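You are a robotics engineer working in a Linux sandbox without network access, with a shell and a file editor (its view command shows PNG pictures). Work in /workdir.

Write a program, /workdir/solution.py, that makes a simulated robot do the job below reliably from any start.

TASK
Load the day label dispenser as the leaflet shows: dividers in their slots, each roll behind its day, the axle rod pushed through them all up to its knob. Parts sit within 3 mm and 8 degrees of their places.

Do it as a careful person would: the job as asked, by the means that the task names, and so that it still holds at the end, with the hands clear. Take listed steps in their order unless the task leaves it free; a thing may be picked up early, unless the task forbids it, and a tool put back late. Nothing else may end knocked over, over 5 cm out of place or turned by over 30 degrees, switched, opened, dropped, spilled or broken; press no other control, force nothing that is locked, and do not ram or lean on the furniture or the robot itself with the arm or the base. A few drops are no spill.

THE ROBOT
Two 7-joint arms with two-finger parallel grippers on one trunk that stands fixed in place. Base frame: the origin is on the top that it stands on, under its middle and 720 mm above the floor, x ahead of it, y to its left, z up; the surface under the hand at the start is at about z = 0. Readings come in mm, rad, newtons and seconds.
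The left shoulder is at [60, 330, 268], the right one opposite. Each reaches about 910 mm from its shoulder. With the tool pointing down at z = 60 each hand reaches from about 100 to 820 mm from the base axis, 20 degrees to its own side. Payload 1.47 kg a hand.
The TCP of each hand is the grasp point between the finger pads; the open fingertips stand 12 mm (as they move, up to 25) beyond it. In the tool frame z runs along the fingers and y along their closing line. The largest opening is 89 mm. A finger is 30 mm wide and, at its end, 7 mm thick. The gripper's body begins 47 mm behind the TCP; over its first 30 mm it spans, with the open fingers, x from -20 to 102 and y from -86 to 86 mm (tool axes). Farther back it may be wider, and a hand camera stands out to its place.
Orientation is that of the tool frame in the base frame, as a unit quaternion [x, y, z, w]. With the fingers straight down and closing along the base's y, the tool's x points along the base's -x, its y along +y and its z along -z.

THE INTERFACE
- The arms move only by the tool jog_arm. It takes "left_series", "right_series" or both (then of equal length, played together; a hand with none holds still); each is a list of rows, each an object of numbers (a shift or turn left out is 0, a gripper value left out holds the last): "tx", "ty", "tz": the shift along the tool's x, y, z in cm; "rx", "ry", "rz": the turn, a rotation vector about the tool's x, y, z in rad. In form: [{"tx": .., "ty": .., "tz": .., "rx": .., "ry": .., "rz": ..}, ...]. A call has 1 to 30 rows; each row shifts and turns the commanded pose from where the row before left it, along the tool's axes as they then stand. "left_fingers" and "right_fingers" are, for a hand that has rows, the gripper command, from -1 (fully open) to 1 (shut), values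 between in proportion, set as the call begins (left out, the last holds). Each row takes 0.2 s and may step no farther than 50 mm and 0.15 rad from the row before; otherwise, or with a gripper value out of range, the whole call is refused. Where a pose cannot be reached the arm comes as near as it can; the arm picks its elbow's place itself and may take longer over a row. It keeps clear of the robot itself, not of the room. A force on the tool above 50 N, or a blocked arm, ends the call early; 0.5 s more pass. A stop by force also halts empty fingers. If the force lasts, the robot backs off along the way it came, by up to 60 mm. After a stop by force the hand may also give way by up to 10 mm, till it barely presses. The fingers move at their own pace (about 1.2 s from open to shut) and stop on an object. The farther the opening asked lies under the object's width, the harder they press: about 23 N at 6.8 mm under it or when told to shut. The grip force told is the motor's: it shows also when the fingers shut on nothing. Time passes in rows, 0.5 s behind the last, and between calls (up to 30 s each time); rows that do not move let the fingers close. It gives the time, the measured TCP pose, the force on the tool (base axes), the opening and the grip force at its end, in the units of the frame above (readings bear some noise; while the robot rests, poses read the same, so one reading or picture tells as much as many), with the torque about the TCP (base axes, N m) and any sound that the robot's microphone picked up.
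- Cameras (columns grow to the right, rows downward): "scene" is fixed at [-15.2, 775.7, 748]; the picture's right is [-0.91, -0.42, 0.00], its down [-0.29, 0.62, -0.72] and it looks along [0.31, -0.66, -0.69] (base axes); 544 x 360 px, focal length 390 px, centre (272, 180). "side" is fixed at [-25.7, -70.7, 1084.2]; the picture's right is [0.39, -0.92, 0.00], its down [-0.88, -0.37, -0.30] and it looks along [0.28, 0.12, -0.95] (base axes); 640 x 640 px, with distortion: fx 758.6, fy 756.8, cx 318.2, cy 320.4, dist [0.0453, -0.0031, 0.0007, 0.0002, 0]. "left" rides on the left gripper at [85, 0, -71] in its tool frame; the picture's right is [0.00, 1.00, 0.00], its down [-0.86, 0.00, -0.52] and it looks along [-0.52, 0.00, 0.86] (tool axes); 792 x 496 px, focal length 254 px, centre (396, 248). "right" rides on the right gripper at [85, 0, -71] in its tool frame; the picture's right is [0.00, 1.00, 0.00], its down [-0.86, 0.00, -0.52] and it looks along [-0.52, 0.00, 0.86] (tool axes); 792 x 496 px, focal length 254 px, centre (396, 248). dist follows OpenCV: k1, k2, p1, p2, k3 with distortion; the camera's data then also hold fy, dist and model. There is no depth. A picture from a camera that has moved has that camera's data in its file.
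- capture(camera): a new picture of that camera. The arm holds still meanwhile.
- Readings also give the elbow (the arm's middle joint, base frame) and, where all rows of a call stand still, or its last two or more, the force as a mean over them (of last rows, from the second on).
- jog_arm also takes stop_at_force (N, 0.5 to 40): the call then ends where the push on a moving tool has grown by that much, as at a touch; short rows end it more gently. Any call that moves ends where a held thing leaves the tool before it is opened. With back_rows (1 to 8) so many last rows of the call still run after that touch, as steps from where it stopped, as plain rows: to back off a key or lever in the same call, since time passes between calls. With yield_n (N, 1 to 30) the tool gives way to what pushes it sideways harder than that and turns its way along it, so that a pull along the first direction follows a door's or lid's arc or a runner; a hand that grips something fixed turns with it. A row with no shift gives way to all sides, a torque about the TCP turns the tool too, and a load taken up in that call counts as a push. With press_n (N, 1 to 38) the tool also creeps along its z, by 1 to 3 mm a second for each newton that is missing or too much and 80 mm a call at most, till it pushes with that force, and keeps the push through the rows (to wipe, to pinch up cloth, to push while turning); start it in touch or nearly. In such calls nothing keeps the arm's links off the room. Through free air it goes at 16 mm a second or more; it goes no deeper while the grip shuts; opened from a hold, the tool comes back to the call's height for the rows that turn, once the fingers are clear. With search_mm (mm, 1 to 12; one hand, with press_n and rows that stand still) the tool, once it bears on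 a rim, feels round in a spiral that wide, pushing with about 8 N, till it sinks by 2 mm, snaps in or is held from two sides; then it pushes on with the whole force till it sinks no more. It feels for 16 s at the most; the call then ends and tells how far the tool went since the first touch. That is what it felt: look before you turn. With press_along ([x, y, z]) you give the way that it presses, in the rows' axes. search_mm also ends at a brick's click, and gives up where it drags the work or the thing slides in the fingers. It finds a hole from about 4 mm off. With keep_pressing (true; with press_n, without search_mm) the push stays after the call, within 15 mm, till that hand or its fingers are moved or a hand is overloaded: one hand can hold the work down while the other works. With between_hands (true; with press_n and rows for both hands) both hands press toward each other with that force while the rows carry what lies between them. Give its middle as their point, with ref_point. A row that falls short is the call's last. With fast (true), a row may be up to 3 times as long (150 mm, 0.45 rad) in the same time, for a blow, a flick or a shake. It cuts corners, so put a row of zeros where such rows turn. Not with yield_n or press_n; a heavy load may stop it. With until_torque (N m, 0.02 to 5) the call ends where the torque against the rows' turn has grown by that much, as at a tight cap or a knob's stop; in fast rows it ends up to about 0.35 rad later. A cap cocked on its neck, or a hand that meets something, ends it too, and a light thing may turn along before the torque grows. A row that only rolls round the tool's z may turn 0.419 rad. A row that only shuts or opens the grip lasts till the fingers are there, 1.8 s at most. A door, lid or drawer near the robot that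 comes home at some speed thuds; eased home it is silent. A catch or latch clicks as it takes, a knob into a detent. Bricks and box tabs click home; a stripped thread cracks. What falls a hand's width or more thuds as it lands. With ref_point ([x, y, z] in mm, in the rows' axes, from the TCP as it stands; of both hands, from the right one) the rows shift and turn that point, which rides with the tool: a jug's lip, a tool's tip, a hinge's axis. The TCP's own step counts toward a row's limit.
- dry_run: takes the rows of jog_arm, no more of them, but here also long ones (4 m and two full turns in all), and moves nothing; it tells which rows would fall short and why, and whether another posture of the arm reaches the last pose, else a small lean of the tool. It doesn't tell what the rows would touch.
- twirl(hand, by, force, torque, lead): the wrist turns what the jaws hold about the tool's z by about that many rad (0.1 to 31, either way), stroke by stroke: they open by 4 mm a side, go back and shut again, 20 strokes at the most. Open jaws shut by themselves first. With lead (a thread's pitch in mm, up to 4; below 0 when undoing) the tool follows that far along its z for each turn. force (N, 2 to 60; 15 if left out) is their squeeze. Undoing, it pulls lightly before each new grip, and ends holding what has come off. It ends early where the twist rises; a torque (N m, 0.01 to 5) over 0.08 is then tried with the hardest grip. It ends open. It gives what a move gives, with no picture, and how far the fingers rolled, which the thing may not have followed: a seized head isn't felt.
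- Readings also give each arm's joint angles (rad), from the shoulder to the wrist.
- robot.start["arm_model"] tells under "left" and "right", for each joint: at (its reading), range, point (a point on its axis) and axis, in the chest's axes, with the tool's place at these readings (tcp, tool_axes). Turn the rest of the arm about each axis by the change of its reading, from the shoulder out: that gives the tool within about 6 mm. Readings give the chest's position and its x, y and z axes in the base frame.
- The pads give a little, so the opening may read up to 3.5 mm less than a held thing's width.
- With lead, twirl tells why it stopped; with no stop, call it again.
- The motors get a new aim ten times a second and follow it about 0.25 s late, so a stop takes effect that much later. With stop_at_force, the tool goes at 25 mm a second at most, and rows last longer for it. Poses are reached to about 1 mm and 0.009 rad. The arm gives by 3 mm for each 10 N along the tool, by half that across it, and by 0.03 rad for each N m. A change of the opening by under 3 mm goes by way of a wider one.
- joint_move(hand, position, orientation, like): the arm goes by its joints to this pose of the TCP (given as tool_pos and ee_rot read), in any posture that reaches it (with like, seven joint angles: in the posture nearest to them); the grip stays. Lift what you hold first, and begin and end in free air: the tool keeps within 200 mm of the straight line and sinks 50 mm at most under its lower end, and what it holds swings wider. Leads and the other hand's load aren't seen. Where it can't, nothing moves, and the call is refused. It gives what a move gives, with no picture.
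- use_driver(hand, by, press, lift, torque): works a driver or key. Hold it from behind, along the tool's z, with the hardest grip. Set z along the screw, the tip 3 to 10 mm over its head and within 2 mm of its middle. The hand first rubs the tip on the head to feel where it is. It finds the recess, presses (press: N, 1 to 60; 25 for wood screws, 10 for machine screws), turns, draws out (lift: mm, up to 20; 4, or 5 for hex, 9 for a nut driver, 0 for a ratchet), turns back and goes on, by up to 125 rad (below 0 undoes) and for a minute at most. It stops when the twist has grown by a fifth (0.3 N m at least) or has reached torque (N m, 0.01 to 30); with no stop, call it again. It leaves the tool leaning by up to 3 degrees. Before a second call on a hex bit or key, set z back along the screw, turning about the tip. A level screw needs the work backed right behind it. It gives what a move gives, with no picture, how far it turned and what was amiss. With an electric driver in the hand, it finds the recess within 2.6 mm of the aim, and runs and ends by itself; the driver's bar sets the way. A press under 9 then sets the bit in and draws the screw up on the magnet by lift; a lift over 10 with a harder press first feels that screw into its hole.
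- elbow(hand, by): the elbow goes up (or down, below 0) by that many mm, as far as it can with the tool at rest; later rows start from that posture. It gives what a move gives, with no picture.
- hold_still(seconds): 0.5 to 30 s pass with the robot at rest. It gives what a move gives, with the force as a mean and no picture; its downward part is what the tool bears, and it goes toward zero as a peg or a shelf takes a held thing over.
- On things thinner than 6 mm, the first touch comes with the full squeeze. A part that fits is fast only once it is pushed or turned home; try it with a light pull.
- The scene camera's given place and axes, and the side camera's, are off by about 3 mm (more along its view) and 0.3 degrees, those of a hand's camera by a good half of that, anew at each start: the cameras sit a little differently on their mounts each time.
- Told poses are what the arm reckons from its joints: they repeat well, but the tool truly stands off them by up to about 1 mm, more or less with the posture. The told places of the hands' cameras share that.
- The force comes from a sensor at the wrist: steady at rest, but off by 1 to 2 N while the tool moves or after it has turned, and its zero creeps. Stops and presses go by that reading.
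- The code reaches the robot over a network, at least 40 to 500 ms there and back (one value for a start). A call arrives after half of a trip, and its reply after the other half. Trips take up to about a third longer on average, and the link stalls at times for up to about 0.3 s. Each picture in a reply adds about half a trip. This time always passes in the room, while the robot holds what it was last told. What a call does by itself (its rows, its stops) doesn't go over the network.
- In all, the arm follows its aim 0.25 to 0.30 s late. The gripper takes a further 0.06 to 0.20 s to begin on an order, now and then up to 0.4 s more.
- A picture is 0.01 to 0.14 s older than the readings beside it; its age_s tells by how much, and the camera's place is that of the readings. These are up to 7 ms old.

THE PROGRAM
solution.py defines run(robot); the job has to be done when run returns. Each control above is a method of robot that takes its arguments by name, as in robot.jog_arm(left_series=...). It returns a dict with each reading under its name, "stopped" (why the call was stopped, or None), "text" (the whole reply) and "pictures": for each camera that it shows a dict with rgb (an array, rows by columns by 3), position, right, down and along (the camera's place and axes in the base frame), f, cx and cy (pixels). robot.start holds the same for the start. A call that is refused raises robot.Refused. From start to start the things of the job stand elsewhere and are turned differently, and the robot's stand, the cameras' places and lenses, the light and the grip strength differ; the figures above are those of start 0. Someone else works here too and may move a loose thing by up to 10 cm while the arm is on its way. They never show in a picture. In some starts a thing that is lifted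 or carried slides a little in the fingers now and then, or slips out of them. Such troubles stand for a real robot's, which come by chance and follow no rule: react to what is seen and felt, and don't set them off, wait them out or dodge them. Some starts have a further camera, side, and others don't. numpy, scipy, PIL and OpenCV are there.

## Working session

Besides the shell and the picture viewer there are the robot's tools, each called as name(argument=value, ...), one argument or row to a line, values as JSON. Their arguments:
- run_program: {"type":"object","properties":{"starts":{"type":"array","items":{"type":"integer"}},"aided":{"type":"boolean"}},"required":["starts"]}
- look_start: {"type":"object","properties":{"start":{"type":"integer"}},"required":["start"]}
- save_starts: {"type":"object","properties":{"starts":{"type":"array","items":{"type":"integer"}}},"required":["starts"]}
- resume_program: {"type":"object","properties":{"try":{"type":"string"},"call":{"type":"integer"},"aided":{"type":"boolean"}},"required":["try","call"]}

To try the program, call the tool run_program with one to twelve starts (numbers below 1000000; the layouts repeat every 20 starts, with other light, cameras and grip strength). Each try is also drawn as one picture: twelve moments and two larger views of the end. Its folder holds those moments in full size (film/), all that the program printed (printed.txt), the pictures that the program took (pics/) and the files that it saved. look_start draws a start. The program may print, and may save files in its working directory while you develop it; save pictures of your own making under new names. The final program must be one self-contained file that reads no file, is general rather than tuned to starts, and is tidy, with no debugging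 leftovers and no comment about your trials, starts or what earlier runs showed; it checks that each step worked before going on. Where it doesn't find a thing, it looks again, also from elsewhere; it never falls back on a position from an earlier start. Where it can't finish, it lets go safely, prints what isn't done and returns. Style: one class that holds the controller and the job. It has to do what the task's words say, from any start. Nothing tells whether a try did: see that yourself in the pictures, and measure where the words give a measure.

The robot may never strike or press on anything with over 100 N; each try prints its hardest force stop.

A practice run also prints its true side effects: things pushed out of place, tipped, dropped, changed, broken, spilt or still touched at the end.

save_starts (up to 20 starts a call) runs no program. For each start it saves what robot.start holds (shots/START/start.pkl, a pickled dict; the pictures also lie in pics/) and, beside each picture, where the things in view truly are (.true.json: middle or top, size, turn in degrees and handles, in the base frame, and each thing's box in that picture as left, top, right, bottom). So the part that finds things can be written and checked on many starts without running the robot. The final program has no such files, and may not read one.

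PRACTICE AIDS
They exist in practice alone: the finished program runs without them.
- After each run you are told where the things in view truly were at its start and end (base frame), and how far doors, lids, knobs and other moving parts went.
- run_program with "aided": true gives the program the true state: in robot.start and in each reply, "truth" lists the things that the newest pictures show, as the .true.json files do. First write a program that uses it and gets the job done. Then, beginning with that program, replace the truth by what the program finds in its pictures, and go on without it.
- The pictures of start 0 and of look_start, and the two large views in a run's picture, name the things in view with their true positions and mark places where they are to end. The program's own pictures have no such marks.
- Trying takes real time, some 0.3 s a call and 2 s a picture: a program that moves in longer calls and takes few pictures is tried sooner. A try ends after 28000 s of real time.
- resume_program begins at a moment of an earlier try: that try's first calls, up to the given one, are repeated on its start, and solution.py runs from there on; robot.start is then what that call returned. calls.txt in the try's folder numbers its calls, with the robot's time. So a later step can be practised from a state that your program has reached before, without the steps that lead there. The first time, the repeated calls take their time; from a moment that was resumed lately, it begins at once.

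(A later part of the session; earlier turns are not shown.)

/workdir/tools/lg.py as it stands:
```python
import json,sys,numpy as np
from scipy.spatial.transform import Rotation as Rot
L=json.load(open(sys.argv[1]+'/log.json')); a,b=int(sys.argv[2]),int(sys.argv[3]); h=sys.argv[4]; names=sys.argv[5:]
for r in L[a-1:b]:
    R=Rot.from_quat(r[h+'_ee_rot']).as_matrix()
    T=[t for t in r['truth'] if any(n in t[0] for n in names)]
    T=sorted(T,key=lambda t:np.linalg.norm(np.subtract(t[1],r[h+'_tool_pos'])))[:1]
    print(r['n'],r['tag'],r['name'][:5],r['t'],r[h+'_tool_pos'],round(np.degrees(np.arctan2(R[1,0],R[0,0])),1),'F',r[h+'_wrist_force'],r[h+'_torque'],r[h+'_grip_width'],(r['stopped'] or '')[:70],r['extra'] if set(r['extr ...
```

run_program(
  starts=[50,56,58,59,65,47,48,54],
  aided=true,
)

```text
start 50: the program ran to its end; ended at 641 s after 390 calls; force stops 0; side effects: none; picture: runs/019_start50/film.png
truly, at the start (base frame, mm): label dispenser middle [315.0, 85.0, 40.0], turned -85.0 degrees; monday label roll middle [332.0, 403.0, 35.0], turned -4.0 degrees; tuesday label roll middle [224.0, 353.0, 35.0], turned -4.0 degrees; wednesday label roll middle [324.0, 288.0, 35.0], turned -4.0 degrees; thursday label roll middle [233.0, 468.0, 35.0], turned -4.0 degrees; friday label roll middle [328.0, 345.0, 35.0], turned -4.0 degrees; saturday label roll middle [220.0, 295.0, 35.0], turned -4.0 degrees; sunday label roll middle [229.0, 411.0, 35.0], turned -4.0 degrees; divider middle [241.0, -116.0, 38.0], turned -92.0 degrees; divider middle [239.0, -156.0, 38.0], turned -92.0 degrees; divider middle [238.0, -196.0, 38.0], turned -92.0 degrees; divider middle [237.0, -236.0, 38.0], turned -92.0 degrees; divider middle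 [236.0, -276.0, 38.0], turned -92.0 degrees; divider middle [234.0, -316.0, 38.0], turned -92.0 degrees; axle rod middle [333.0, -219.0, 28.0], turned 178.0 degrees; day label leaflet middle [558.0, 81.0, 133.0], turned -94.0 degrees
truly, at the end (base frame, mm): label dispenser middle [235.0, 96.0, 40.0], turned -90.0 degrees; monday label roll middle [239.0, 197.0, 47.0], turned 0.0 degrees; tuesday label roll middle [240.0, 163.0, 47.0], turned -4.0 degrees; wednesday label roll middle [239.0, 129.0, 47.0], turned 0.0 degrees; thursday label roll middle [239.0, 95.0, 47.0], turned 0.0 degrees; friday label roll middle [239.0, 61.0, 47.0], turned 0.0 degrees; saturday label roll middle [240.0, 27.0, 47.0], turned -2.0 degrees; sunday label roll middle [241.0, -7.0, 47.0], turned 0.0 degrees; divider middle [241.0, 181.0, 50.0], turned -90.0 degrees; divider middle [240.0, 146.0, 50.0], turned -90.0 degrees; divider middle [240.0, 112.0, 50.0], turned -90.0 degrees; divider middle [240.0, 78.0, 50.0], turned -90.0 degrees; divider middle [240.0, 44.0, 50.0], turned -90.0 degrees; divider middle [240.0, 10.0, 50.0], turned -90.0 degrees; axle rod middle [240.0, 84.0, 46.0], turned 180.0 degrees; roll cradle middle [279.0, 378.0, 15.0], turned -94.0 degrees
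DONE

start 56: the program ran to its end; ended at 637 s after 397 calls; force stops 0; side effects: none; picture: runs/019_start56/film.png
truly, at the start (base frame, mm): label dispenser middle [254.0, 4.0, 40.0], turned 143.0 degrees; monday label roll middle [317.0, 322.0, 35.0], turned -1.0 degrees; tuesday label roll middle [212.0, 265.0, 35.0], turned -1.0 degrees; wednesday label roll middle [315.0, 206.0, 35.0], turned -1.0 degrees; thursday label roll middle [215.0, 381.0, 35.0], turned -1.0 degrees; friday label roll middle [316.0, 264.0, 35.0], turned -1.0 degrees; saturday label roll middle [211.0, 208.0, 35.0], turned -1.0 degrees; sunday label roll middle [213.0, 323.0, 35.0], turned -1.0 degrees; divider middle [252.0, -205.0, 38.0], turned -92.0 degrees; divider middle [250.0, -245.0, 38.0], turned -92.0 degrees; divider middle [249.0, -285.0, 38.0], turned -92.0 degrees; divider middle [247.0, -325.0, 38.0], turned -92.0 degrees; divider middle [246.0, -365.0, 38.0], turned -92.0 degrees; divider middle [244.0, -405.0, 38.0], turned -92.0 degrees; axle rod middle [343.0, -309.0, 28.0], turned 178.0 degrees; day label leaflet middle [565.0, 26.0, 133.0], turned -92.0 degrees
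truly, at the end (base frame, mm): label dispenser middle [234.0, 11.0, 40.0], turned -90.0 degrees; monday label roll middle [239.0, 112.0, 47.0], turned 0.0 degrees; tuesday label roll middle [240.0, 78.0, 47.0], turned -1.0 degrees; wednesday label roll middle [239.0, 45.0, 47.0], turned 0.0 degrees; thursday label roll middle [240.0, 10.0, 47.0], turned 2.0 degrees; friday label roll middle [239.0, -24.0, 47.0], turned 0.0 degrees; saturday label roll middle [239.0, -58.0, 47.0], turned 0.0 degrees; sunday label roll middle [239.0, -89.0, 47.0], turned 0.0 degrees; divider middle [240.0, 97.0, 50.0], turned -90.0 degrees; divider middle [239.0, 62.0, 50.0], turned -90.0 degrees; divider middle [240.0, 28.0, 50.0], turned -90.0 degrees; divider middle [240.0, -6.0, 50.0], turned -90.0 degrees; divider middle [240.0, -39.0, 50.0], turned -90.0 degrees; divider middle [239.0, -73.0, 50.0], turned -90.0 degrees; axle rod middle [240.0, 0.0, 46.0], turned 180.0 degrees; roll cradle middle [266.0, 293.0, 15.0], turned -91.0 degrees
DONE

start 58: the program ran to its end; ended at 636 s after 386 calls; force stops 0; side effects: none; picture: runs/019_start58/film.png
truly, at the start (base frame, mm): label dispenser middle [321.0, 105.0, 40.0], turned -80.0 degrees; monday label roll middle [328.0, 430.0, 35.0], turned -6.0 degrees; tuesday label roll middle [219.0, 382.0, 35.0], turned -6.0 degrees; wednesday label roll middle [317.0, 314.0, 35.0], turned -6.0 degrees; thursday label roll middle [230.0, 498.0, 35.0], turned -6.0 degrees; friday label roll middle [323.0, 372.0, 35.0], turned -6.0 degrees; saturday label roll middle [214.0, 324.0, 35.0], turned -6.0 degrees; sunday label roll middle [225.0, 440.0, 35.0], turned -6.0 degrees; divider middle [249.0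, -114.0, 38.0], turned -100.0 degrees; divider middle [242.0, -153.0, 38.0], turned -100.0 degrees; divider middle [235.0, -193.0, 38.0], turned -100.0 degrees; divider middle [228.0, -232.0, 38.0], turned -100.0 degrees; divider middle [221.0, -271.0, 38.0], turned -100.0 degrees; divider middle [214.0, -311.0, 38.0], turned -100.0 degrees; axle rod middle [325.0, -229.0, 28.0], turned 170.0 degrees; day label leaflet middle [552.0, 196.0, 133.0], turned -104.0 degrees
truly, at the end (base frame, mm): label dispenser middle [235.0, 115.0, 40.0], turned -90.0 degrees; monday label roll middle [239.0, 216.0, 47.0], turned 0.0 degrees; tuesday label roll middle [241.0, 182.0, 47.0], turned 0.0 degrees; wednesday label roll middle [239.0, 149.0, 47.0], turned 0.0 degrees; thursday label roll middle [239.0, 114.0, 47.0], turned -2.0 degrees; friday label roll middle [239.0, 81.0, 47.0], turned -2.0 degrees; saturday label roll middle [239.0, 46.0, 47.0], turned 0.0 degrees; sunday label roll middle [240.0, 14.0, 47.0], turned 0.0 degrees; divider middle [241.0, 201.0, 50.0], turned -90.0 degrees; divider middle [240.0, 165.0, 50.0], turned -90.0 degrees; divider middle [240.0, 131.0, 50.0], turned -90.0 degrees; divider middle [239.0, 98.0, 50.0], turned -90.0 degrees; divider middle [239.0, 64.0, 50.0], turned -90.0 degrees; divider middle [240.0, 32.0, 50.0], turned -90.0 degrees; axle rod middle [240.0, 104.0, 46.0], turned 180.0 degrees; roll cradle middle [274.0, 406.0, 15.0], turned -96.0 degrees
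DONE

start 59: the program ran to its end; ended at 542 s after 381 calls; force stops 0; side effects: none; picture: runs/019_start59/film.png
truly, at the start (base frame, mm): label dispenser middle [251.0, 148.0, 40.0], turned -109.0 degrees; monday label roll middle [352.0, 485.0, 35.0], turned -1.0 degrees; tuesday label roll middle [247.0, 429.0, 35.0], turned -1.0 degrees; wednesday label roll middle [350.0, 369.0, 35.0], turned -1.0 degrees; thursday label roll middle [249.0, 545.0, 35.0], turned -1.0 degrees; friday label roll middle [351.0, 427.0, 35.0], turned -1.0 degrees; saturday label roll middle [246.0, 371.0, 35.0], turned -1.0 degrees; sunday label roll middle [248.0, 487.0, 35.0], turned -1.0 degrees; divider middle [268.0, -75.0, 38.0], turned -91.0 degrees; divider middle [267.0, -115.0, 38.0], turned -91.0 degrees; divider middle [267.0, -155.0, 38.0], turned -91.0 degrees; divider middle [266.0, -195.0, 38.0], turned -91.0 degrees; divider middle [265.0, -235.0, 38.0], turned -91.0 degrees; divider middle [265.0, -275.0, 38.0], turned -91.0 degrees; axle rod middle [362.0, -177.0, 28.0], turned 179.0 degrees; day label leaflet middle [579.0, 190.0, 133.0], turned -91.0 degrees
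truly, at the end (base frame, mm): label dispenser middle [235.0, 156.0, 40.0], turned -90.0 degrees; monday label roll middle [240.0, 257.0, 47.0], turned 177.0 degrees; tuesday label roll middle [239.0, 223.0, 47.0], turned 0.0 degrees; wednesday label roll middle [239.0, 189.0, 47.0], turned 0.0 degrees; thursday label roll middle [240.0, 156.0, 47.0], turned 4.0 degrees; friday label roll middle [239.0, 122.0, 47.0], turned 0.0 degrees; saturday label roll middle [241.0, 89.0, 47.0], turned 0.0 degrees; sunday label roll middle [239.0, 53.0, 47.0], turned -2.0 degrees; divider middle [240.0, 240.0, 50.0], turned -90.0 degrees; divider middle [240.0, 208.0, 50.0], turned -90.0 degrees; divider middle [240.0, 173.0, 50.0], turned -90.0 degrees; divider middle [240.0, 139.0, 50.0], turned -90.0 degrees; divider middle [240.0, 105.0, 50.0], turned -90.0 degrees; divider middle [240.0, 73.0, 50.0], turned -90.0 degrees; axle rod middle [240.0, 144.0, 46.0], turned 180.0 degrees; roll cradle middle [300.0, 457.0, 15.0], turned -91.0 degrees
DONE

start 65: the program ran to its end; ended at 743 s after 457 calls; force stops 0; side effects: none; picture: runs/019_start65/film.png
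truly, at the start (base frame, mm): label dispenser middle [235.0, 118.0, 40.0], turned 141.0 degrees; monday label roll middle [320.0, 404.0, 35.0], turned -4.0 degrees; tuesday label roll middle [212.0, 354.0, 35.0], turned -4.0 degrees; wednesday label roll middle [311.0, 288.0, 35.0], turned -4.0 degrees; thursday label roll middle [220.0, 470.0, 35.0], turned -4.0 degrees; friday label roll middle [315.0, 346.0, 35.0], turned -4.0 degrees; saturday label roll middle [207.0, 296.0, 35.0], turned -4.0 degrees; sunday label roll middle [216.0, 412.0, 35.0], turned -4.0 degrees; divider middle [244.0, -118.0, 38.0], turned -96.0 degrees; divider middle [240.0, -158.0, 38.0], turned -96.0 degrees; divider middle [236.0, -198.0, 38.0], turned -96.0 degrees; divider middle [233.0, -238.0, 38.0], turned -96.0 degrees; divider middle [229.0, -277.0, 38.0], turned -96.0 degrees; divider middle [225.0, -317.0, 38.0], turned -96.0 degrees; axle rod middle [330.0, -227.0, 28.0], turned 174.0 degrees; day label leaflet middle [545.0, 182.0, 133.0], turned -93.0 degrees
truly, at the end (base frame, mm): label dispenser middle [234.0, 98.0, 40.0], turned -90.0 degrees; monday label roll middle [238.0, 199.0, 47.0], turned -1.0 degrees; tuesday label roll middle [239.0, 166.0, 47.0], turned 1.0 degrees; wednesday label roll middle [238.0, 132.0, 47.0], turned 0.0 degrees; thursday label roll middle [239.0, 98.0, 47.0], turned 1.0 degrees; friday label roll middle [239.0, 64.0, 47.0], turned 0.0 degrees; saturday label roll middle [241.0, 31.0, 47.0], turned 0.0 degrees; sunday label roll middle [240.0, -5.0, 47.0], turned 1.0 degrees; divider middle [239.0, 184.0, 50.0], turned -90.0 degrees; divider middle [239.0, 149.0, 50.0], turned -90.0 degrees; divider middle [239.0, 115.0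, 50.0], turned -89.0 degrees; divider middle [239.0, 81.0, 50.0], turned -90.0 degrees; divider middle [240.0, 47.0, 50.0], turned -90.0 degrees; divider middle [240.0, 15.0, 50.0], turned -90.0 degrees; axle rod middle [240.0, 86.0, 46.0], turned -179.0 degrees; roll cradle middle [266.0, 379.0, 15.0], turned -94.0 degrees
362 the Sunday roll does not sit in its bay
DONE

start 47: the program ran to its end; ended at 581 s after 375 calls; force stops 0; side effects: none; picture: runs/019_start47/film.png
truly, at the start (base frame, mm): label dispenser middle [255.0, 142.0, 40.0], turned -74.0 degrees; monday label roll middle [306.0, 473.0, 35.0], turned 2.0 degrees; tuesday label roll middle [204.0, 412.0, 35.0], turned 2.0 degrees; wednesday label roll middle [310.0, 357.0, 35.0], turned 2.0 degrees; thursday label roll middle [200.0, 528.0, 35.0], turned 2.0 degrees; friday label roll middle [308.0, 415.0, 35.0], turned 2.0 degrees; saturday label roll middle [206.0, 354.0, 35.0], turned 2.0 degrees; sunday label roll middle [202.0, 470.0, 35.0], turned 2.0 degrees; divider middle [213.0, -74.0, 38.0], turned -90.0 degrees; divider middle [213.0, -114.0, 38.0], turned -90.0 degrees; divider middle [213.0, -154.0, 38.0], turned -90.0 degrees; divider middle [213.0, -194.0, 38.0], turned -90.0 degrees; divider middle [213.0, -234.0, 38.0], turned -90.0 degrees; divider middle [213.0, -274.0, 38.0], turned -90.0 degrees; axle rod middle [309.0, -174.0, 28.0], turned 180.0 degrees; day label leaflet middle [470.0, 229.0, 133.0], turned -90.0 degrees
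truly, at the end (base frame, mm): label dispenser middle [236.0, 149.0, 40.0], turned -90.0 degrees; monday label roll middle [241.0, 251.0, 47.0], turned -179.0 degrees; tuesday label roll middle [241.0, 217.0, 47.0], turned 0.0 degrees; wednesday label roll middle [240.0, 183.0, 47.0], turned 0.0 degrees; thursday label roll middle [240.0, 149.0, 47.0], turned 0.0 degrees; friday label roll middle [240.0, 115.0, 47.0], turned 0.0 degrees; saturday label roll middle [242.0, 81.0, 47.0], turned 0.0 degrees; sunday label roll middle [242.0, 48.0, 47.0], turned -2.0 degrees; divider middle [240.0, 235.0, 50.0], turned -90.0 degrees; divider middle [240.0, 201.0, 50.0], turned -90.0 degrees; divider middle [241.0, 166.0, 50.0], turned -90.0 degrees; divider middle [240.0, 132.0, 50.0], turned -90.0 degrees; divider middle [240.0, 98.0, 50.0], turned -90.0 degrees; divider middle [240.0, 65.0, 50.0], turned -90.0 degrees; axle rod middle [241.0, 137.0, 46.0], turned -180.0 degrees; roll cradle middle [255.0, 443.0, 15.0], turned -88.0 degrees
DONE

start 48: the program ran to its end; ended at 657 s after 409 calls; force stops 0; side effects: none; picture: runs/019_start48/film.png
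truly, at the start (base frame, mm): label dispenser middle [244.0, 89.0, 40.0], turned -83.0 degrees; monday label roll middle [308.0, 397.0, 35.0], turned -2.0 degrees; tuesday label roll middle [202.0, 343.0, 35.0], turned -2.0 degrees; wednesday label roll middle [304.0, 281.0, 35.0], turned -2.0 degrees; thursday label roll middle [207.0, 459.0, 35.0], turned -2.0 degrees; friday label roll middle [306.0, 339.0, 35.0], turned -2.0 degrees; saturday label roll middle [200.0, 285.0, 35.0], turned -2.0 degrees; sunday label roll middle [204.0, 401.0, 35.0], turned -2.0 degrees; divider middle [260.0, -121.0, 38.0], turned -94.0 degrees; divider middle [258.0, -161.0, 38.0], turned -94.0 degrees; divider middle [255.0, -201.0, 38.0], turned -94.0 degrees; divider middle [253.0, -241.0, 38.0], turned -94.0 degrees; divider middle [250.0, -281.0, 38.0], turned -94.0 degrees; divider middle [248.0, -321.0, 38.0], turned -94.0 degrees; axle rod middle [349.0, -227.0, 28.0], turned 176.0 degrees; day label leaflet middle [558.0, 103.0, 133.0], turned -96.0 degrees
truly, at the end (base frame, mm): label dispenser middle [244.0, 89.0, 40.0], turned -83.0 degrees; monday label roll middle [235.0, 191.0, 47.0], turned 7.0 degrees; tuesday label roll middle [242.0, 156.0, 47.0], turned 7.0 degrees; wednesday label roll middle [244.0, 125.0, 47.0], turned 6.0 degrees; thursday label roll middle [207.0, 459.0, 35.0], turned -2.0 degrees; friday label roll middle [306.0, 339.0, 35.0], turned -2.0 degrees; saturday label roll middle [200.0, 285.0, 35.0], turned -2.0 degrees; sunday label roll middle [204.0, 401.0, 35.0], turned -2.0 degrees; divider middle [239.0, 173.0, 50.0], turned -83.0 degrees; divider middle [243.0, 141.0, 50.0], turned -83.0 degrees; divider middle [248.0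, 103.0, 49.0], turned -83.0 degrees; divider middle [252.0, 72.0, 50.0], turned -83.0 degrees; divider middle [255.0, 39.0, 50.0], turned -83.0 degrees; divider middle [260.0, 5.0, 50.0], turned -83.0 degrees; axle rod middle [349.0, -227.0, 28.0], turned 176.0 degrees; roll cradle middle [256.0, 370.0, 15.0], turned -92.0 degrees
255 the Wednesday roll does not sit in its bay
307 the Wednesday roll does not sit in its bay
358 the Wednesday roll does not sit in its bay
409 the Wednesday roll does not sit in its bay
SETBACK the Wednesday roll does not sit in its bay

start 54: the program ran to its end; ended at 271 s after 154 calls; force stops 0; side effects: none; picture: runs/019_start54/film.png
truly, at the start (base frame, mm): label dispenser middle [240.0, 36.0, 40.0], turned 20.0 degrees; monday label roll middle [318.0, 333.0, 35.0], turned -5.0 degrees; tuesday label roll middle [209.0, 285.0, 35.0], turned -5.0 degrees; wednesday label roll middle [307.0, 218.0, 35.0], turned -5.0 degrees; thursday label roll middle [220.0, 401.0, 35.0], turned -5.0 degrees; friday label roll middle [312.0, 276.0, 35.0], turned -5.0 degrees; saturday label roll middle [203.0, 228.0, 35.0], turned -5.0 degrees; sunday label roll middle [214.0, 343.0, 35.0], turned -5.0 degrees; divider middle [263.0, -174.0, 38.0], turned -90.0 degrees; divider middle [263.0, -214.0, 38.0], turned -90.0 degrees; divider middle [263.0, -254.0, 38.0], turned -90.0 degrees; divider middle [263.0, -294.0, 38.0], turned -90.0 degrees; divider middle [263.0, -334.0, 38.0], turned -90.0 degrees; divider middle [263.0, -374.0, 38.0], turned -90.0 degrees; axle rod middle [359.0, -274.0, 28.0], turned -180.0 degrees; day label leaflet middle [525.0, -23.0, 133.0], turned -92.0 degrees
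truly, at the end (base frame, mm): label dispenser middle [234.0, 30.0, 40.0], turned -90.0 degrees; monday label roll middle [318.0, 333.0, 35.0], turned -5.0 degrees; tuesday label roll middle [209.0, 285.0, 35.0], turned -5.0 degrees; wednesday label roll middle [307.0, 218.0, 35.0], turned -5.0 degrees; thursday label roll middle [220.0, 401.0, 35.0], turned -5.0 degrees; friday label roll middle [312.0, 276.0, 35.0], turned -5.0 degrees; saturday label roll middle [203.0, 228.0, 35.0], turned -5.0 degrees; sunday label roll middle [214.0, 343.0, 35.0], turned -5.0 degrees; divider middle [239.0, 114.0, 50.0], turned -90.0 degrees; divider middle [239.0, 78.0, 50.0], turned -90.0 degrees; divider middle [261.0, -254.0, 42.0], turned -90.0 degrees; divider middle [239.0, 46.0, 50.0], turned -90.0 degrees; divider middle [240.0, 12.0, 50.0], turned -90.0 degrees; divider middle [239.0, -21.0, 50.0], turned -90.0 degrees; axle rod middle [359.0, -274.0, 28.0], turned -180.0 degrees; day label leaflet middle [525.0, -23.0, 133.0], turned -92.0 degrees
84 the divider slipped out of the right hand
ne 1209, in dev_run
    try: work(j); print('DONE')
         ~~~~^^^
  File "solution.py", line 1144, in work
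    self.attempt(self.set_divider, index)
    ~~~~~~~~~~~~^^^^^^^^^^^^^^^^^^^^^^^^^
  File "solution.py", line 1134, in attempt
    return step(*arguments)
  File "solution.py", line 865, in set_divider
    self.fetch_divider()
    ~~~~~~~~~~~~~~~~~~^^
  File "solution.py", line 822, in fetch_divider
    place = self.stock[0]
            ~~~~~~~~~~^^^
IndexError: list index out of range
```

```bash
cd /workdir; python3 tools/ev.py 019 | cut -c1-190; python3 tools/lg.py runs/019_start54 80 86 right divider | sed -E 's/glide:[0-9]+ //; s/ F \[[^]]*\] \[[^]]*\]//' | cut -c1-230; grep -E " (placed|ease|TROUBLE)" runs/019_start48/notes.txt | cut -c1-120 | head -16;  grep -E " (placed 6|ease|TROUBLE)" runs/019_start65/notes.txt | cut -c1-120 | head -16; grep -c " ease" runs/019*/notes.txt
```

```text
019_start47 375 str 0 seats 6 rolls [-0.6, -0.4, -0.2, 0.0, 0.2, 0.4, -0.4] div [-1.5, -1.3, -0.1, 0.1, 0.3, -0.5] rod [12.]
019_start48 409 str 0 seats 6 rolls [-0.9, 0.9, -1.9, -371.8, -274.4, -267.5, -415.9] div [0.5, -1.0, 3.5, 0.9, 0.3, 0.8] rod [326.4]
     255 TROUBLE the Wednesday roll does not sit in its bay
     307 TROUBLE the Wednesday roll does not sit in its bay
     358 TROUBLE the Wednesday roll does not sit in its bay
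     409 TROUBLE the Wednesday roll does not sit in its bay
019_start50 390 str 2 seats 6 rolls [0.4, 0.6, 0.8, 1.0, 1.2, 1.4, 1.6] div [-0.5, 0.7, 0.9, 1.1, 1.3, 1.5] rod [12.]
      slide 127 divider ['set_divider:870', 'carry:334'] d=[1.0, 0.0, 5.0] tilt 2 t=229.8 held 9s z=154
019_start54 154 str 0 seats 5 rolls [-201.6, -187.4, -154.2, -371.0, -279.8, -265.6, -414.4] div [0.5, 2.7, -3.3, 0.9, 1.1, 0.3] rod [304.]
     84 TROUBLE the divider slipped out of the right hand
019_start56 397 str 2 seats 6 rolls [0.4, 0.6, -0.2, 1.0, 1.2, 1.4, -1.4] div [-1.5, -0.3, -0.1, 0.1, -0.7, -0.5] rod [11.]
019_start58 386 str 1 seats 6 rolls [0.4, 0.6, -0.2, 1.0, 0.2, 1.4, -0.4] div [-1.5, 0.7, 0.9, 0.1, 0.3, -1.5] rod [11.]
019_start59 380 str 1 seats 6 rolls [0.4, 0.6, 0.8, 0.0, 0.2, -0.6, 1.6] div [0.5, -1.3, -0.1, 0.1, 0.3, -1.5] rod [12.]
      slide 86 divider ['set_divider:870', 'carry:334'] d=[1.0, 1.0, 4.0] tilt 2 t=141.7 held 8s z=155
019_start65 457 str 0 seats 6 rolls [0.4, -0.4, -0.2, 0.0, 0.2, -0.6, 1.6] div [-1.5, -0.3, -0.1, 0.1, 0.3, -1.5] rod [12.]
     362 TROUBLE the Sunday roll does not sit in its bay
      slide 89 divider ['set_divider:870', 'carry:334'] d=[1.0, -1.0, 4.0] tilt 1 t=163.9 held 8s z=154
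80 set_divider:865 fetch_divider:831 jog_a 146.5 [268.7, -255.7, 111.5] -0.1 19.9   [([263.0, -254.0, 38.0], -90.0, 2)]
81 set_divider:865 fetch_divider:832 jog_a 149.2 [268.4, -255.8, 61.7] 0.0 19.9   [([263.0, -254.0, 38.0], -90.0, 2)]
82 set_divider:865 fetch_divider:833 take:322 grip:313 jog_a 150.7 [268.9, -255.8, 61.4] 0.0 2.7   [([263.0, -255.0, 38.0], -90.0, 0)]
83 set_divider:865 fetch_divider:835 lift:318 jog_a 151.8 [268.8, -255.6, 81.9] 0.0 3.9   [([262.0, -255.0, 38.0], -91.0, 0)]
84 set_divider:865 fetch_divider:836 lift:318 jog_a 153.1 [268.4, -255.4, 153.4] 0.0 0.0   [([261.0, -254.0, 42.0], -90.0, 10)]
85 trouble:1188 hold_ 155.8 [268.6, -255.4, 153.2] 0.0 0.0   [([261.0, -254.0, 42.0], -90.0, 10)]
86 trouble:1188 captu 155.8 [268.6, -255.4, 153.2] 0.0 0.0   [([261.0, -254.0, 42.0], -90.0, 10)]
170 placed 0 0.75 [-0.9, 0.2, 0.5, 0.0, -0.4, 0.3] 0 [[-2.6, -1.9, 0.7], 90]
192 placed 1 0.7 [1.4, 1.1, 0.7, 0.0, -0.3, -0.2] 1 [[-0.3, -0.1, 0.5], 90]
214 placed 2 0.81 [-2.8, 0.7, 1.7, -0.0, -0.2, -0.1] 2 [[-3.8, -0.6, 0.4], 90]
218 ease 2 -2.85
223 placed 2 0.69 [-4.5, 0.4, -0.2, 0.0, 3.1, -1.5] 2 [[-4.7, -0.7, 0.2], 90]
227 ease 2 -4.53
232 placed 2 0.61 [-3.4, 0.5, 0.7, 0.0, 0.4, 0.3] 2 [[-4.9, -0.8, 0.4], 90]
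236 ease 2 -3.39
241 placed 2 0.79 [-2.9, 0.4, 1.4, -0.0, -0.2, 0.0] 2 [[-3.8, -0.7, 0.3], 90]
245 ease 2 -2.85
250 placed 2 0.75 [-2.7, 0.3, 1.5, 0.0, 0.3, -0.4] 2 [[-3.6, -0.8, 0.2], 90]
254 ease 2 -2.72
255 TROUBLE the Wednesday roll does not sit in its bay
266 placed 2 0.73 [-2.7, 0.1, 1.1, 0.0, -0.4, -0.1] 2 [[-3.8, -1.1, 0.3], 90]
270 ease 2 -2.75
275 placed 2 0.75 [-4.3, -0.2, 0.4, -0.0, 3.4, -1.9] 2 [[-3.8, -0.7, 0.1], 90]
321 placed 6 0.78 [-3.2, 1.5, 0.9, -0.0, 0.3, 0.0] 6 [[-2.6, 0.3, -0.0], 90]
325 ease 6 -3.22
330 placed 6 0.64 [-3.8, -1.0, 1.0, -0.0, 3.2, -0.8] 6 [[-2.4, 0.4, -0.1], 90]
334 ease 6 -3.77
339 placed 6 0.82 [-2.2, 1.2, 0.8, -0.0, -1.1, 0.6] 6 [[-2.4, 0.4, -0.1], 90]
343 ease 6 -2.2
348 placed 6 0.79 [-2.3, 1.2, 0.7, 0.0, -0.1, 0.1] 6 [[-2.3, -0.1, -0.3], 90]
352 ease 6 -2.28
357 placed 6 0.68 [-3.3, -0.7, 1.1, 0.0, 3.2, -0.3] 6 [[-1.6, 0.8, -0.2], 90]
361 ease 6 -3.25
362 TROUBLE the Sunday roll does not sit in its bay
373 placed 6 0.79 [-2.2, 1.1, 0.9, 0.0, -0.0, -0.0] 6 [[-1.4, 0.3, -0.3], 90]
377 ease 6 -2.18
382 placed 6 0.71 [-3.1, 0.6, -0.1, -0.0, 2.7, -1.0] 6 [[-1.4, 0.5, -0.2], 90]
386 ease 6 -3.13
391 placed 6 0.78 [1.7, -0.1, 0.4, 0.0, -2.1, 1.1] 6 [[1.5, -0.6, -0.0], 90]
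runs/019_start47/notes.txt:0
runs/019_start48/notes.txt:20
runs/019_start50/notes.txt:0
runs/019_start54/notes.txt:0
runs/019_start56/notes.txt:1
runs/019_start58/notes.txt:1
runs/019_start59/notes.txt:0
runs/019_start65/notes.txt:8
```

```bash
cd /workdir; wc -l src/*.py; cat src/1geo.py src/2ctl.py
```

```text
  195 src/1geo.py
  182 src/2ctl.py
  187 src/3vis.py
  202 src/4find.py
  387 src/5job.py
   60 src/9dev.py
 1213 total
"""Loads the day label dispenser: six dividers, seven rolls, then the axle rod.

Lengths are in mm and angles in degrees unless a name says otherwise. A pose is a
4 x 4 matrix. Every part has its x axis along the axle. Things are found by fitting
their edges to the pictures of the hand cameras.
"""
from types import SimpleNamespace

import cv2
import numpy as np
from scipy.optimize import linear_sum_assignment
from scipy.spatial import ConvexHull
from scipy.spatial.transform import Rotation

X, Y, Z = np.eye(3)
OPEN = 88.8

PITCH = 33.8
AXLE = 47.0
WALL = 126.4
ROD_LENGTH = 254.0
ROLL_GRIP = 30.0
DAYS = ("Monday", "Tuesday", "Wednesday", "Thursday", "Friday", "Saturday", "Sunday")
DAY_COLOURS = np.array([(47, 83, 180), (228, 205, 35), (215, 50, 45), (115, 60, 32),
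                        (65, 168, 82), (222, 120, 28), (35, 33, 32)], float)


def wrap(angle, period=360.0):
    return (angle + period / 2) % period - period / 2


def shift(x=0.0, y=0.0, z=0.0):
    pose = np.eye(4)
    pose[:3, 3] = x, y, z
    return pose


def spin(axis, angle):
    pose = np.eye(4)
    pose[:3, :3] = Rotation.from_rotvec(np.asarray(axis, float) * np.radians(angle)).as_matrix()
    return pose


def nudge(step):
    """The pose of a shift and a rotation vector in rad."""
    return shift(*step[:3]) @ spin(step[3:6], np.degrees(1.0))


def inverse(pose):
    return np.linalg.inv(pose)


def at(pose, points):
    return np.asarray(points, float) @ pose[:3, :3].T + pose[:3, 3]


def yaw_of(pose):
    return np.degrees(np.arctan2(pose[1, 0], pose[0, 0]))


def gap(a, b):
    return np.linalg.norm(a[:3, 3] - b[:3, 3])


def tool(point, heading=0.0, lean=0.0):
    """A tool pose with the fingers down, the camera toward heading and the wrist leaning that way."""
    return shift(*point) @ spin(Z, heading) @ spin(X, 180) @ spin(Y, -lean)


def finger_reach(opening):
    """How far the fingertips stand beyond the TCP."""
    return np.sqrt(55 ** 2 - (35.5 - (OPEN - opening) / 2) ** 2) - 29.7


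def tint(colours):
    """Hue and strength of colours, and with less weight their brightness."""
    high, low = colours.max(-1, keepdims=True), colours.min(-1, keepdims=True)
    return np.concatenate([(colours - low) / (high - low + 40), 0.4 * np.log(high + 40)], -1)


def line(a, b, count, dark=(0, 0, 0)):
    """Edge points as rows of place, direction, the side known to be darker and a flag for white lines."""
    a, b = np.array(a, float), np.array(b, float)
    share = (np.arange(count)[:, None] + 0.75) / (count + 0.5)
    return np.hstack([a + share * (b - a), np.tile(np.r_[(b - a) / np.linalg.norm(b - a), dark, 0], (count, 1))])


def arc(x, z, radius, start, end, count, white=False):
    angle = np.radians(start + (end - start) * (np.arange(count) + 0.5) / count)
    c, s, o = np.cos(angle), np.sin(angle), np.zeros(count)
    return np.column_stack([x + o, radius * c, z + radius * s, o, -s, c, o, o, o, o + white])


def prism(profile, x0, x1):
    return np.array([(x, y, z) for x in (x0, x1) for y, z in profile], float)


def block(x0, x1, y0, y1, z0, z1):
    return prism([(y0, z0), (y1, z0), (y1, z1), (y0, z1)], x0, x1)


def round_profile(z, radius, end=360):
    return [(radius * np.cos(a), z + radius * np.sin(a)) for a in np.radians(np.arange(0, end + 1, 15))]


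def shape(edges, solids, barrels=()):
    """Edges, convex solids that hide what is behind them, and cylinders as (x0, x1, radius, points)."""
    planes = [np.unique(np.round(ConvexHull(s).equations, 4), axis=0) for s in solids]
    return SimpleNamespace(edges=np.vstack(edges), solids=solids, planes=planes, barrels=barrels)


def assembly(things):
    """One shape made of several, given as (shape, pose)."""
    edges = [np.hstack([at(pose, form.edges[:, :3]), form.edges[:, 3:6] @ pose[:3, :3].T,
                        form.edges[:, 6:9] @ pose[:3, :3].T, form.edges[:, 9:]]) for form, pose in things]
    return shape(edges, [at(pose, solid) for form, pose in things for solid in form.solids])


def dispenser_shape():
    """Origin on the table under the middle of the axle, x toward Sunday, the labels at -y."""
    edges, solids = [], [block(-WALL, WALL, -50, 40.6, 0, 20)]
    for side in (-1, 1):
        for x in (side * 116.3, side * WALL):
            edges += [arc(x, AXLE, 32, 0, 180, 18)]
        edges += [arc(side * 116.3, AXLE, 8, 0, 360, 10), line((side * WALL, -50, 20), (side * WALL, -37, 20), 2),
                  line((side * WALL, -50, 0), (side * WALL, 40.6, 0), 6)]
        solids += [prism(round_profile(AXLE, 32, 180) + [(-32, 0), (32, 0)], side * 116.3, side * WALL),
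                   block(-116.3, 116.3, side * 32.6, side * 36.7, 0, 37),
                   prism([(side * 12, 20), (side * 32.6, 20), (side * 32.6, 37), (side * 29, 37)], -116.3, 116.3)]
        for x in (np.arange(7) - 3) * PITCH:
            edges += [line((x - 13, side * y, z), (x + 13, side * y, z), 2) for y, z in ((12, 20), (29, 37), (36.7, 37))]
            edges += [line((x + side * 15.1, -48.5, 20), (x + side * 15.1, -39.1, 20), 2, -side * X),
                      line((x - 15, side * 4.7 - 43.8, 20), (x + 15, side * 4.7 - 43.8, 20), 2, -side * Y)]
        for x in (np.arange(6) - 2.5) * PITCH:
            edges += [line((x + u * 1.8, side * 12, 20), (x + u * 2.8, side * 29, 37), 4, -u * X) for u in (-1, 1)]
    edges += [arc(WALL, AXLE, 8, 0, 360, 10), line((-116, 40.6, 20), (116, 40.6, 20), 14)]
    edges += [line((-WALL, y, 0), (WALL, y, 0), 14) for y in (-50, 40.6)]
    return shape(edges, solids)


def divider_shape():
    """Origin in the middle of the hole, the flat side at -z."""
    edges = []
    for x in (-1.5, 1.5):
        edges += [arc(x, 0, 32, 0, 180, 26), arc(x, 0, 9, 0, 360, 10), line((x, -27, -27), (x, 27, -27), 22)]
        edges += [line((x, y, -23), (x, y, 0), 8) for y in (-32, 32)]
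    return shape(edges, [prism(round_profile(0, 32, 180) + [(-32, -24), (-29, -27), (29, -27), (32, -24)], -1.5, 1.5)])


def roll_shape():
    """Origin in the middle; the labels have a white border."""
    edges = []
    for side in (-1, 1):
        edges += [arc(side * 11.7, 0, 26.8, 0, 360, 60, white=True), arc(side * 12.5, 0, 26.7, 0, 360, 24),
                  arc(side * 12.5, 0, 12.5, 0, 360, 12)]
    return shape(edges, [prism(round_profile(0, 26.7), -12.5, 12.5)], [(-12.5, 12.5, 26.7, 10)])


def rod_shape(length):
    """The knob with so much of the shaft. Origin where they meet, the tip at -x."""
    edges = [arc(x, 0, radius, 0, 360, 20) for x, radius in ((0, 11.3), (20.2, 10.5))]
    solids = [prism(round_profile(0, 11), 0, 20), prism(round_profile(0, 3.5), -length, 0)]
    return shape(edges, solids, [(-length, 0, 3.5, round(length / 6)), (0, 18, 11.4, 8)])


def rack_shape():
    """Origin on the table under the middle of the row of dividers, the rod at +y."""
    edges = [line((side * 149.2, -54.6, 7), (side * 149.2, 134.6, 7), 24, -side * X) for side in (-1, 1)]
    edges += [line((-149, 40 + side * 94.6, 7), (149, 40 + side * 94.6, 7), 36, -side * Y) for side in (-1, 1)]
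    solids = [block(-149, 149, -54, 134, 0, 7), block(-125, 125, -25.5, 25.5, 7, 22)]
    for x in (-88.8, 69.7):
        for y in (84.8, 103.8):
            corners = [(x - 5, y - 5, 30.5), (x + 5, y - 5, 30.5), (x + 5, y + 5, 30.5), (x - 5, y + 5, 30.5)]
            edges += [line(corners[k - 1], corners[k], 4) for k in range(4)]
            solids += [block(x - 5, x + 5, y - 5, y + 5, 7, 30.5)]
    return shape(edges, solids)


def finger_shape(opening):
    """Both fingers in the tool frame; it serves to hide what is behind them."""
    tip = finger_reach(opening)
    return shape([np.zeros((0, 10))], [block(-17, 17, side * opening / 2, side * (opening / 2 + 12), -50, tip + 2)
                                       for side in (-1, 1)])


DISPENSER, DIVIDER, ROLL, RACK = dispenser_shape(), divider_shape(), roll_shape(), rack_shape()
ROD, KNOB = rod_shape(ROD_LENGTH - 8), rod_shape(1)
ROLL_BAND = np.vstack([arc(x, 0, 27, 0, 360, 36)[:, :3] for x in (-8, -3, 3, 8)])
ROLL_SURROUND = np.array([(x, y, 0) for x in (-7, 0, 7) for y in (-34, -31, 31, 34)], float)


class Setback(Exception):
    """A step cannot be finished."""


class DispenserLoader:
    """The right hand sets the dividers and the rod, the left hand the rolls."""

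    def __init__(self, robot):
        self.robot = robot
        self.state = dict(robot.start)
        self.aim = {hand: self.pose(hand) for hand in ("left", "right")}
        self.mount = {hand: np.eye(4) for hand in self.aim}
        self.held = {}
        self.dispenser = self.home = self.rack = None
        self.stock, self.waiting, self.mistaken = [], {}, []
        self.dividers, self.rolls = [], []

    # Moving

    def call(self, control, **arguments):
        reply = getattr(self.robot, control)(**arguments)
        self.state.update(reply)
        for hand, load in list(self.held.items()):
            if self.opening(hand) < 0.5 * load.width:
                del self.held[hand]
                raise Setback(f"the {load.name} slipped out of the {hand} hand")
        return reply

    def pose(self, hand):
        pose = shift(*self.state[hand + "_tool_pos"])
        pose[:3, :3] = Rotation.from_quat(self.state[hand + "_ee_rot"]).as_matrix()
        return pose

    def opening(self, hand):
        return self.state[hand + "_grip_width"]

    def shoulder(self, hand):
        return np.array(self.robot.start["arm_model"][hand]["point"][0][:2])

    def chain(self, hand, joints):
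        """The tool pose at these joint angles, and each joint's point and axis."""
        model = self.robot.start["arm_model"][hand]
        link, points, axes = shift(*self.state["chest position"]), [], []
        link[:3, :3] = np.transpose(self.state["chest axes"])
        for point, axis, turn in zip(np.array(model["point"]), np.array(model["axis"]), joints - model["at"]):
            points.append(at(link, point))
            axes.append(link[:3, :3] @ axis)
            link = link @ shift(*point) @ spin(axis, np.degrees(turn)) @ shift(*-point)
        end = shift(*model["tcp"])
        end[:3, :3] = np.transpose(model["tool_axes"])
        return link @ end, np.array(points), np.array(axes)

    def posture(self, hand, goal):
        """Elbow-up joint angles that reach the pose, or None."""
        model = self.robot.start["arm_model"][hand]
        low, high = np.transpose(model["range"])
        outward = goal[:2, 3] - self.shoulder(hand)
        joints = np.array([np.arctan2(outward[1], outward[0]) * model["axis"][0][2], 0, 0, 2.2, 0, 0.9, 0])
        pose, _, axes = self.chain(hand, joints)
        joints[6] = np.radians(yaw_of(inverse(pose) @ goal)) * np.sign(axes[6] @ pose[:3, 2])
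        ease = np.array([1, 1, 0.02, 1, 1, 1, 1])
        for _ in range(30):
            pose, points, axes = self.chain(hand, joints)
            error = np.r_[(goal - pose)[:3, 3] / 300, Rotation.from_matrix(goal[:3, :3] @ pose[:3, :3].T).as_rotvec()]
            if abs(error).max() < 1e-3:
                return joints
            jacobian = np.vstack([np.cross(axes, pose[:3, 3] - points).T / 300, axes.T]) * ease
            step = ease * (jacobian.T @ np.linalg.solve(jacobian @ jacobian.T + 1e-4 * np.eye(6), error))
            joints = np.clip(joints + step * min(1, 0.4 / abs(step).max()), low + 0.06, high - 0.06)
        return None

    def swing(self, hand, goal):
        """Goes through free air by the joints, which also restores a good posture."""
        joints = self.posture(hand, goal)
        if joints is None:
            raise Setback(f"the {hand} hand does not reach {np.round(goal[:3, 3])}")
        try:
            self.call("joint_move", hand=hand, position=goal[:3, 3].tolist(), like=joints.tolist(),
                      orientation=Rotation.from_matrix(goal[:3, :3]).as_quat().tolist())
        except self.robot.Refused:
            self.glide(hand, goal)
        self.aim[hand] = goal if gap(goal, self.pose(hand)) < 3 else self.pose(hand)

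    def glide(self, hand, *goals, step=35.0, turn=0.12, opening=None, **options):
        """Goes in straight lines through the poses. With stop_at_force, tells whether it touched something."""
        path = [self.aim[hand]]
        for goal in goals:
            start = path[-1]
            twist = Rotation.from_matrix(start[:3, :3].T @ goal[:3, :3]).as_rotvec()
            count = int(np.ceil(max(1, gap(start, goal) / step, np.linalg.norm(twist) / turn)))
            for share in np.arange(1, count + 1) / count:
                path.append(shift(*share * (goal - start)[:3, 3]) @ start @ nudge(np.r_[0, 0, 0, share * twist]))
        moves = [inverse(a) @ b for a, b in zip(path, path[1:])]
        rows = [dict(zip(("tx", "ty", "tz", "rx", "ry", "rz"),
                         np.r_[move[:3, 3] / 10, Rotation.from_matrix(move[:3, :3]).as_rotvec()].tolist()))
                for move in moves]
        if opening is not None:
            options[hand + "_fingers"] = float(1 - 2 * min(opening, OPEN) / OPEN)
        for first in range(0, len(rows), 30):
            stopped = self.call("jog_arm", **{hand + "_series": rows[first:first + 30]}, **options)["stopped"]
            if stopped:
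                self.aim[hand] = self.nearest(path, self.pose(hand))
                if "stop_at_force" not in options:
                    raise Setback(f"the {hand} hand was stopped on its way")
                return True
        if gap(path[-1], self.pose(hand)) > 10:
            raise Setback(f"the {hand} hand fell short of {np.round(path[-1][:3, 3])}")
        self.aim[hand] = path[-1]
        return False

    def nearest(self, path, pose):
        """Where on its path the commanded pose stands after a stop."""
        places = []
        for a, b in zip(path, path[1:]):
            stride = (b - a)[:3, 3]
            share = np.clip((pose - a)[:3, 3] @ stride / max(stride @ stride, 1e-9), 0, 1)
            places.append(shift(*share * stride) @ a)
        best = min(places, key=lambda place: np.linalg.norm((place - pose)[:3] * (50, 50, 50, 1)))
        return best if gap(best, pose) < 2 else pose

    def grip(self, hand, opening):
        self.call("jog_arm", **{hand + "_series": [{}], hand + "_fingers": float(1 - 2 * opening / OPEN)})
        return self.opening(hand)


    def lift(self, hand, height, **options):
        self.glide(hand, shift(z=height) @ self.aim[hand], **options)

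    def take(self, hand, name, form, pose, width):
        """Shuts the fingers on a part that stands at this pose. False if they do not hold its width."""
        if abs(self.grip(hand, 0) - width) > 1.2 + 0.1 * width:
            return False
        self.held[hand] = SimpleNamespace(name=name, form=form, pose=inverse(self.aim[hand]) @ pose,
                                          width=width, source=self.aim[hand])
        return True

    def release(self, hand, opening):
        del self.held[hand]
        self.grip(hand, opening)

    def carry(self, hand, *goals, **options):
        """Glides so that the held part goes through these poses."""
        return self.glide(hand, *[goal @ inverse(self.held[hand].pose) for goal in goals], **options)

    def carried(self, hand):
        return self.pose(hand) @ self.held[hand].pose

    def reaches(self, hand, goal):
        """Whether the hand reaches the pose with room to spare."""
        inward = self.shoulder(hand) - goal[:2, 3]
        return self.posture(hand, shift(*inward * 12 / np.linalg.norm(inward)) @ goal) is not None

    def reachable(self, hand, goals):
        """The first of the poses that the hand reaches."""
        for goal in goals:
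            if self.reaches(hand, goal):
                return goal
        raise Setback(f"the {hand} hand does not reach {np.round(goal[:3, 3])}")

    def above(self, hand, pose, distance):
        """A reachable tool pose at that distance from a part, with the fingers closing along its axis."""
        return self.reachable(hand, [pose @ tool((0, 0, 0), 90, lean) @ shift(z=-distance) for lean in range(0, 30, 5)])

    def rise(self, hand):
        """Lifts the hand, and what it holds, over the tops of all things."""
        missing = (170 if hand in self.held else 140) - self.aim[hand][2, 3]
        if missing > 10:
            self.lift(hand, missing)

    def park(self, hand):
        goal = tool((230, 520 if hand == "left" else -500, 260))
        if gap(goal, self.aim[hand]) > 5:
            self.rise(hand)
            self.swing(hand, goal)

    def travel(self, hand, goal):
        """Takes the hand to a pose above the things, after the other hand has made room."""
        other = "left" if hand == "right" else "right"
        if abs(goal[1, 3] - self.aim[other][1, 3]) < 260:
            self.park(other)
        self.rise(hand)
        self.swing(hand, goal)

    def free_hand(self, preferred):
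        return next(hand for hand in (preferred, "left", "right") if hand not in self.held)
```

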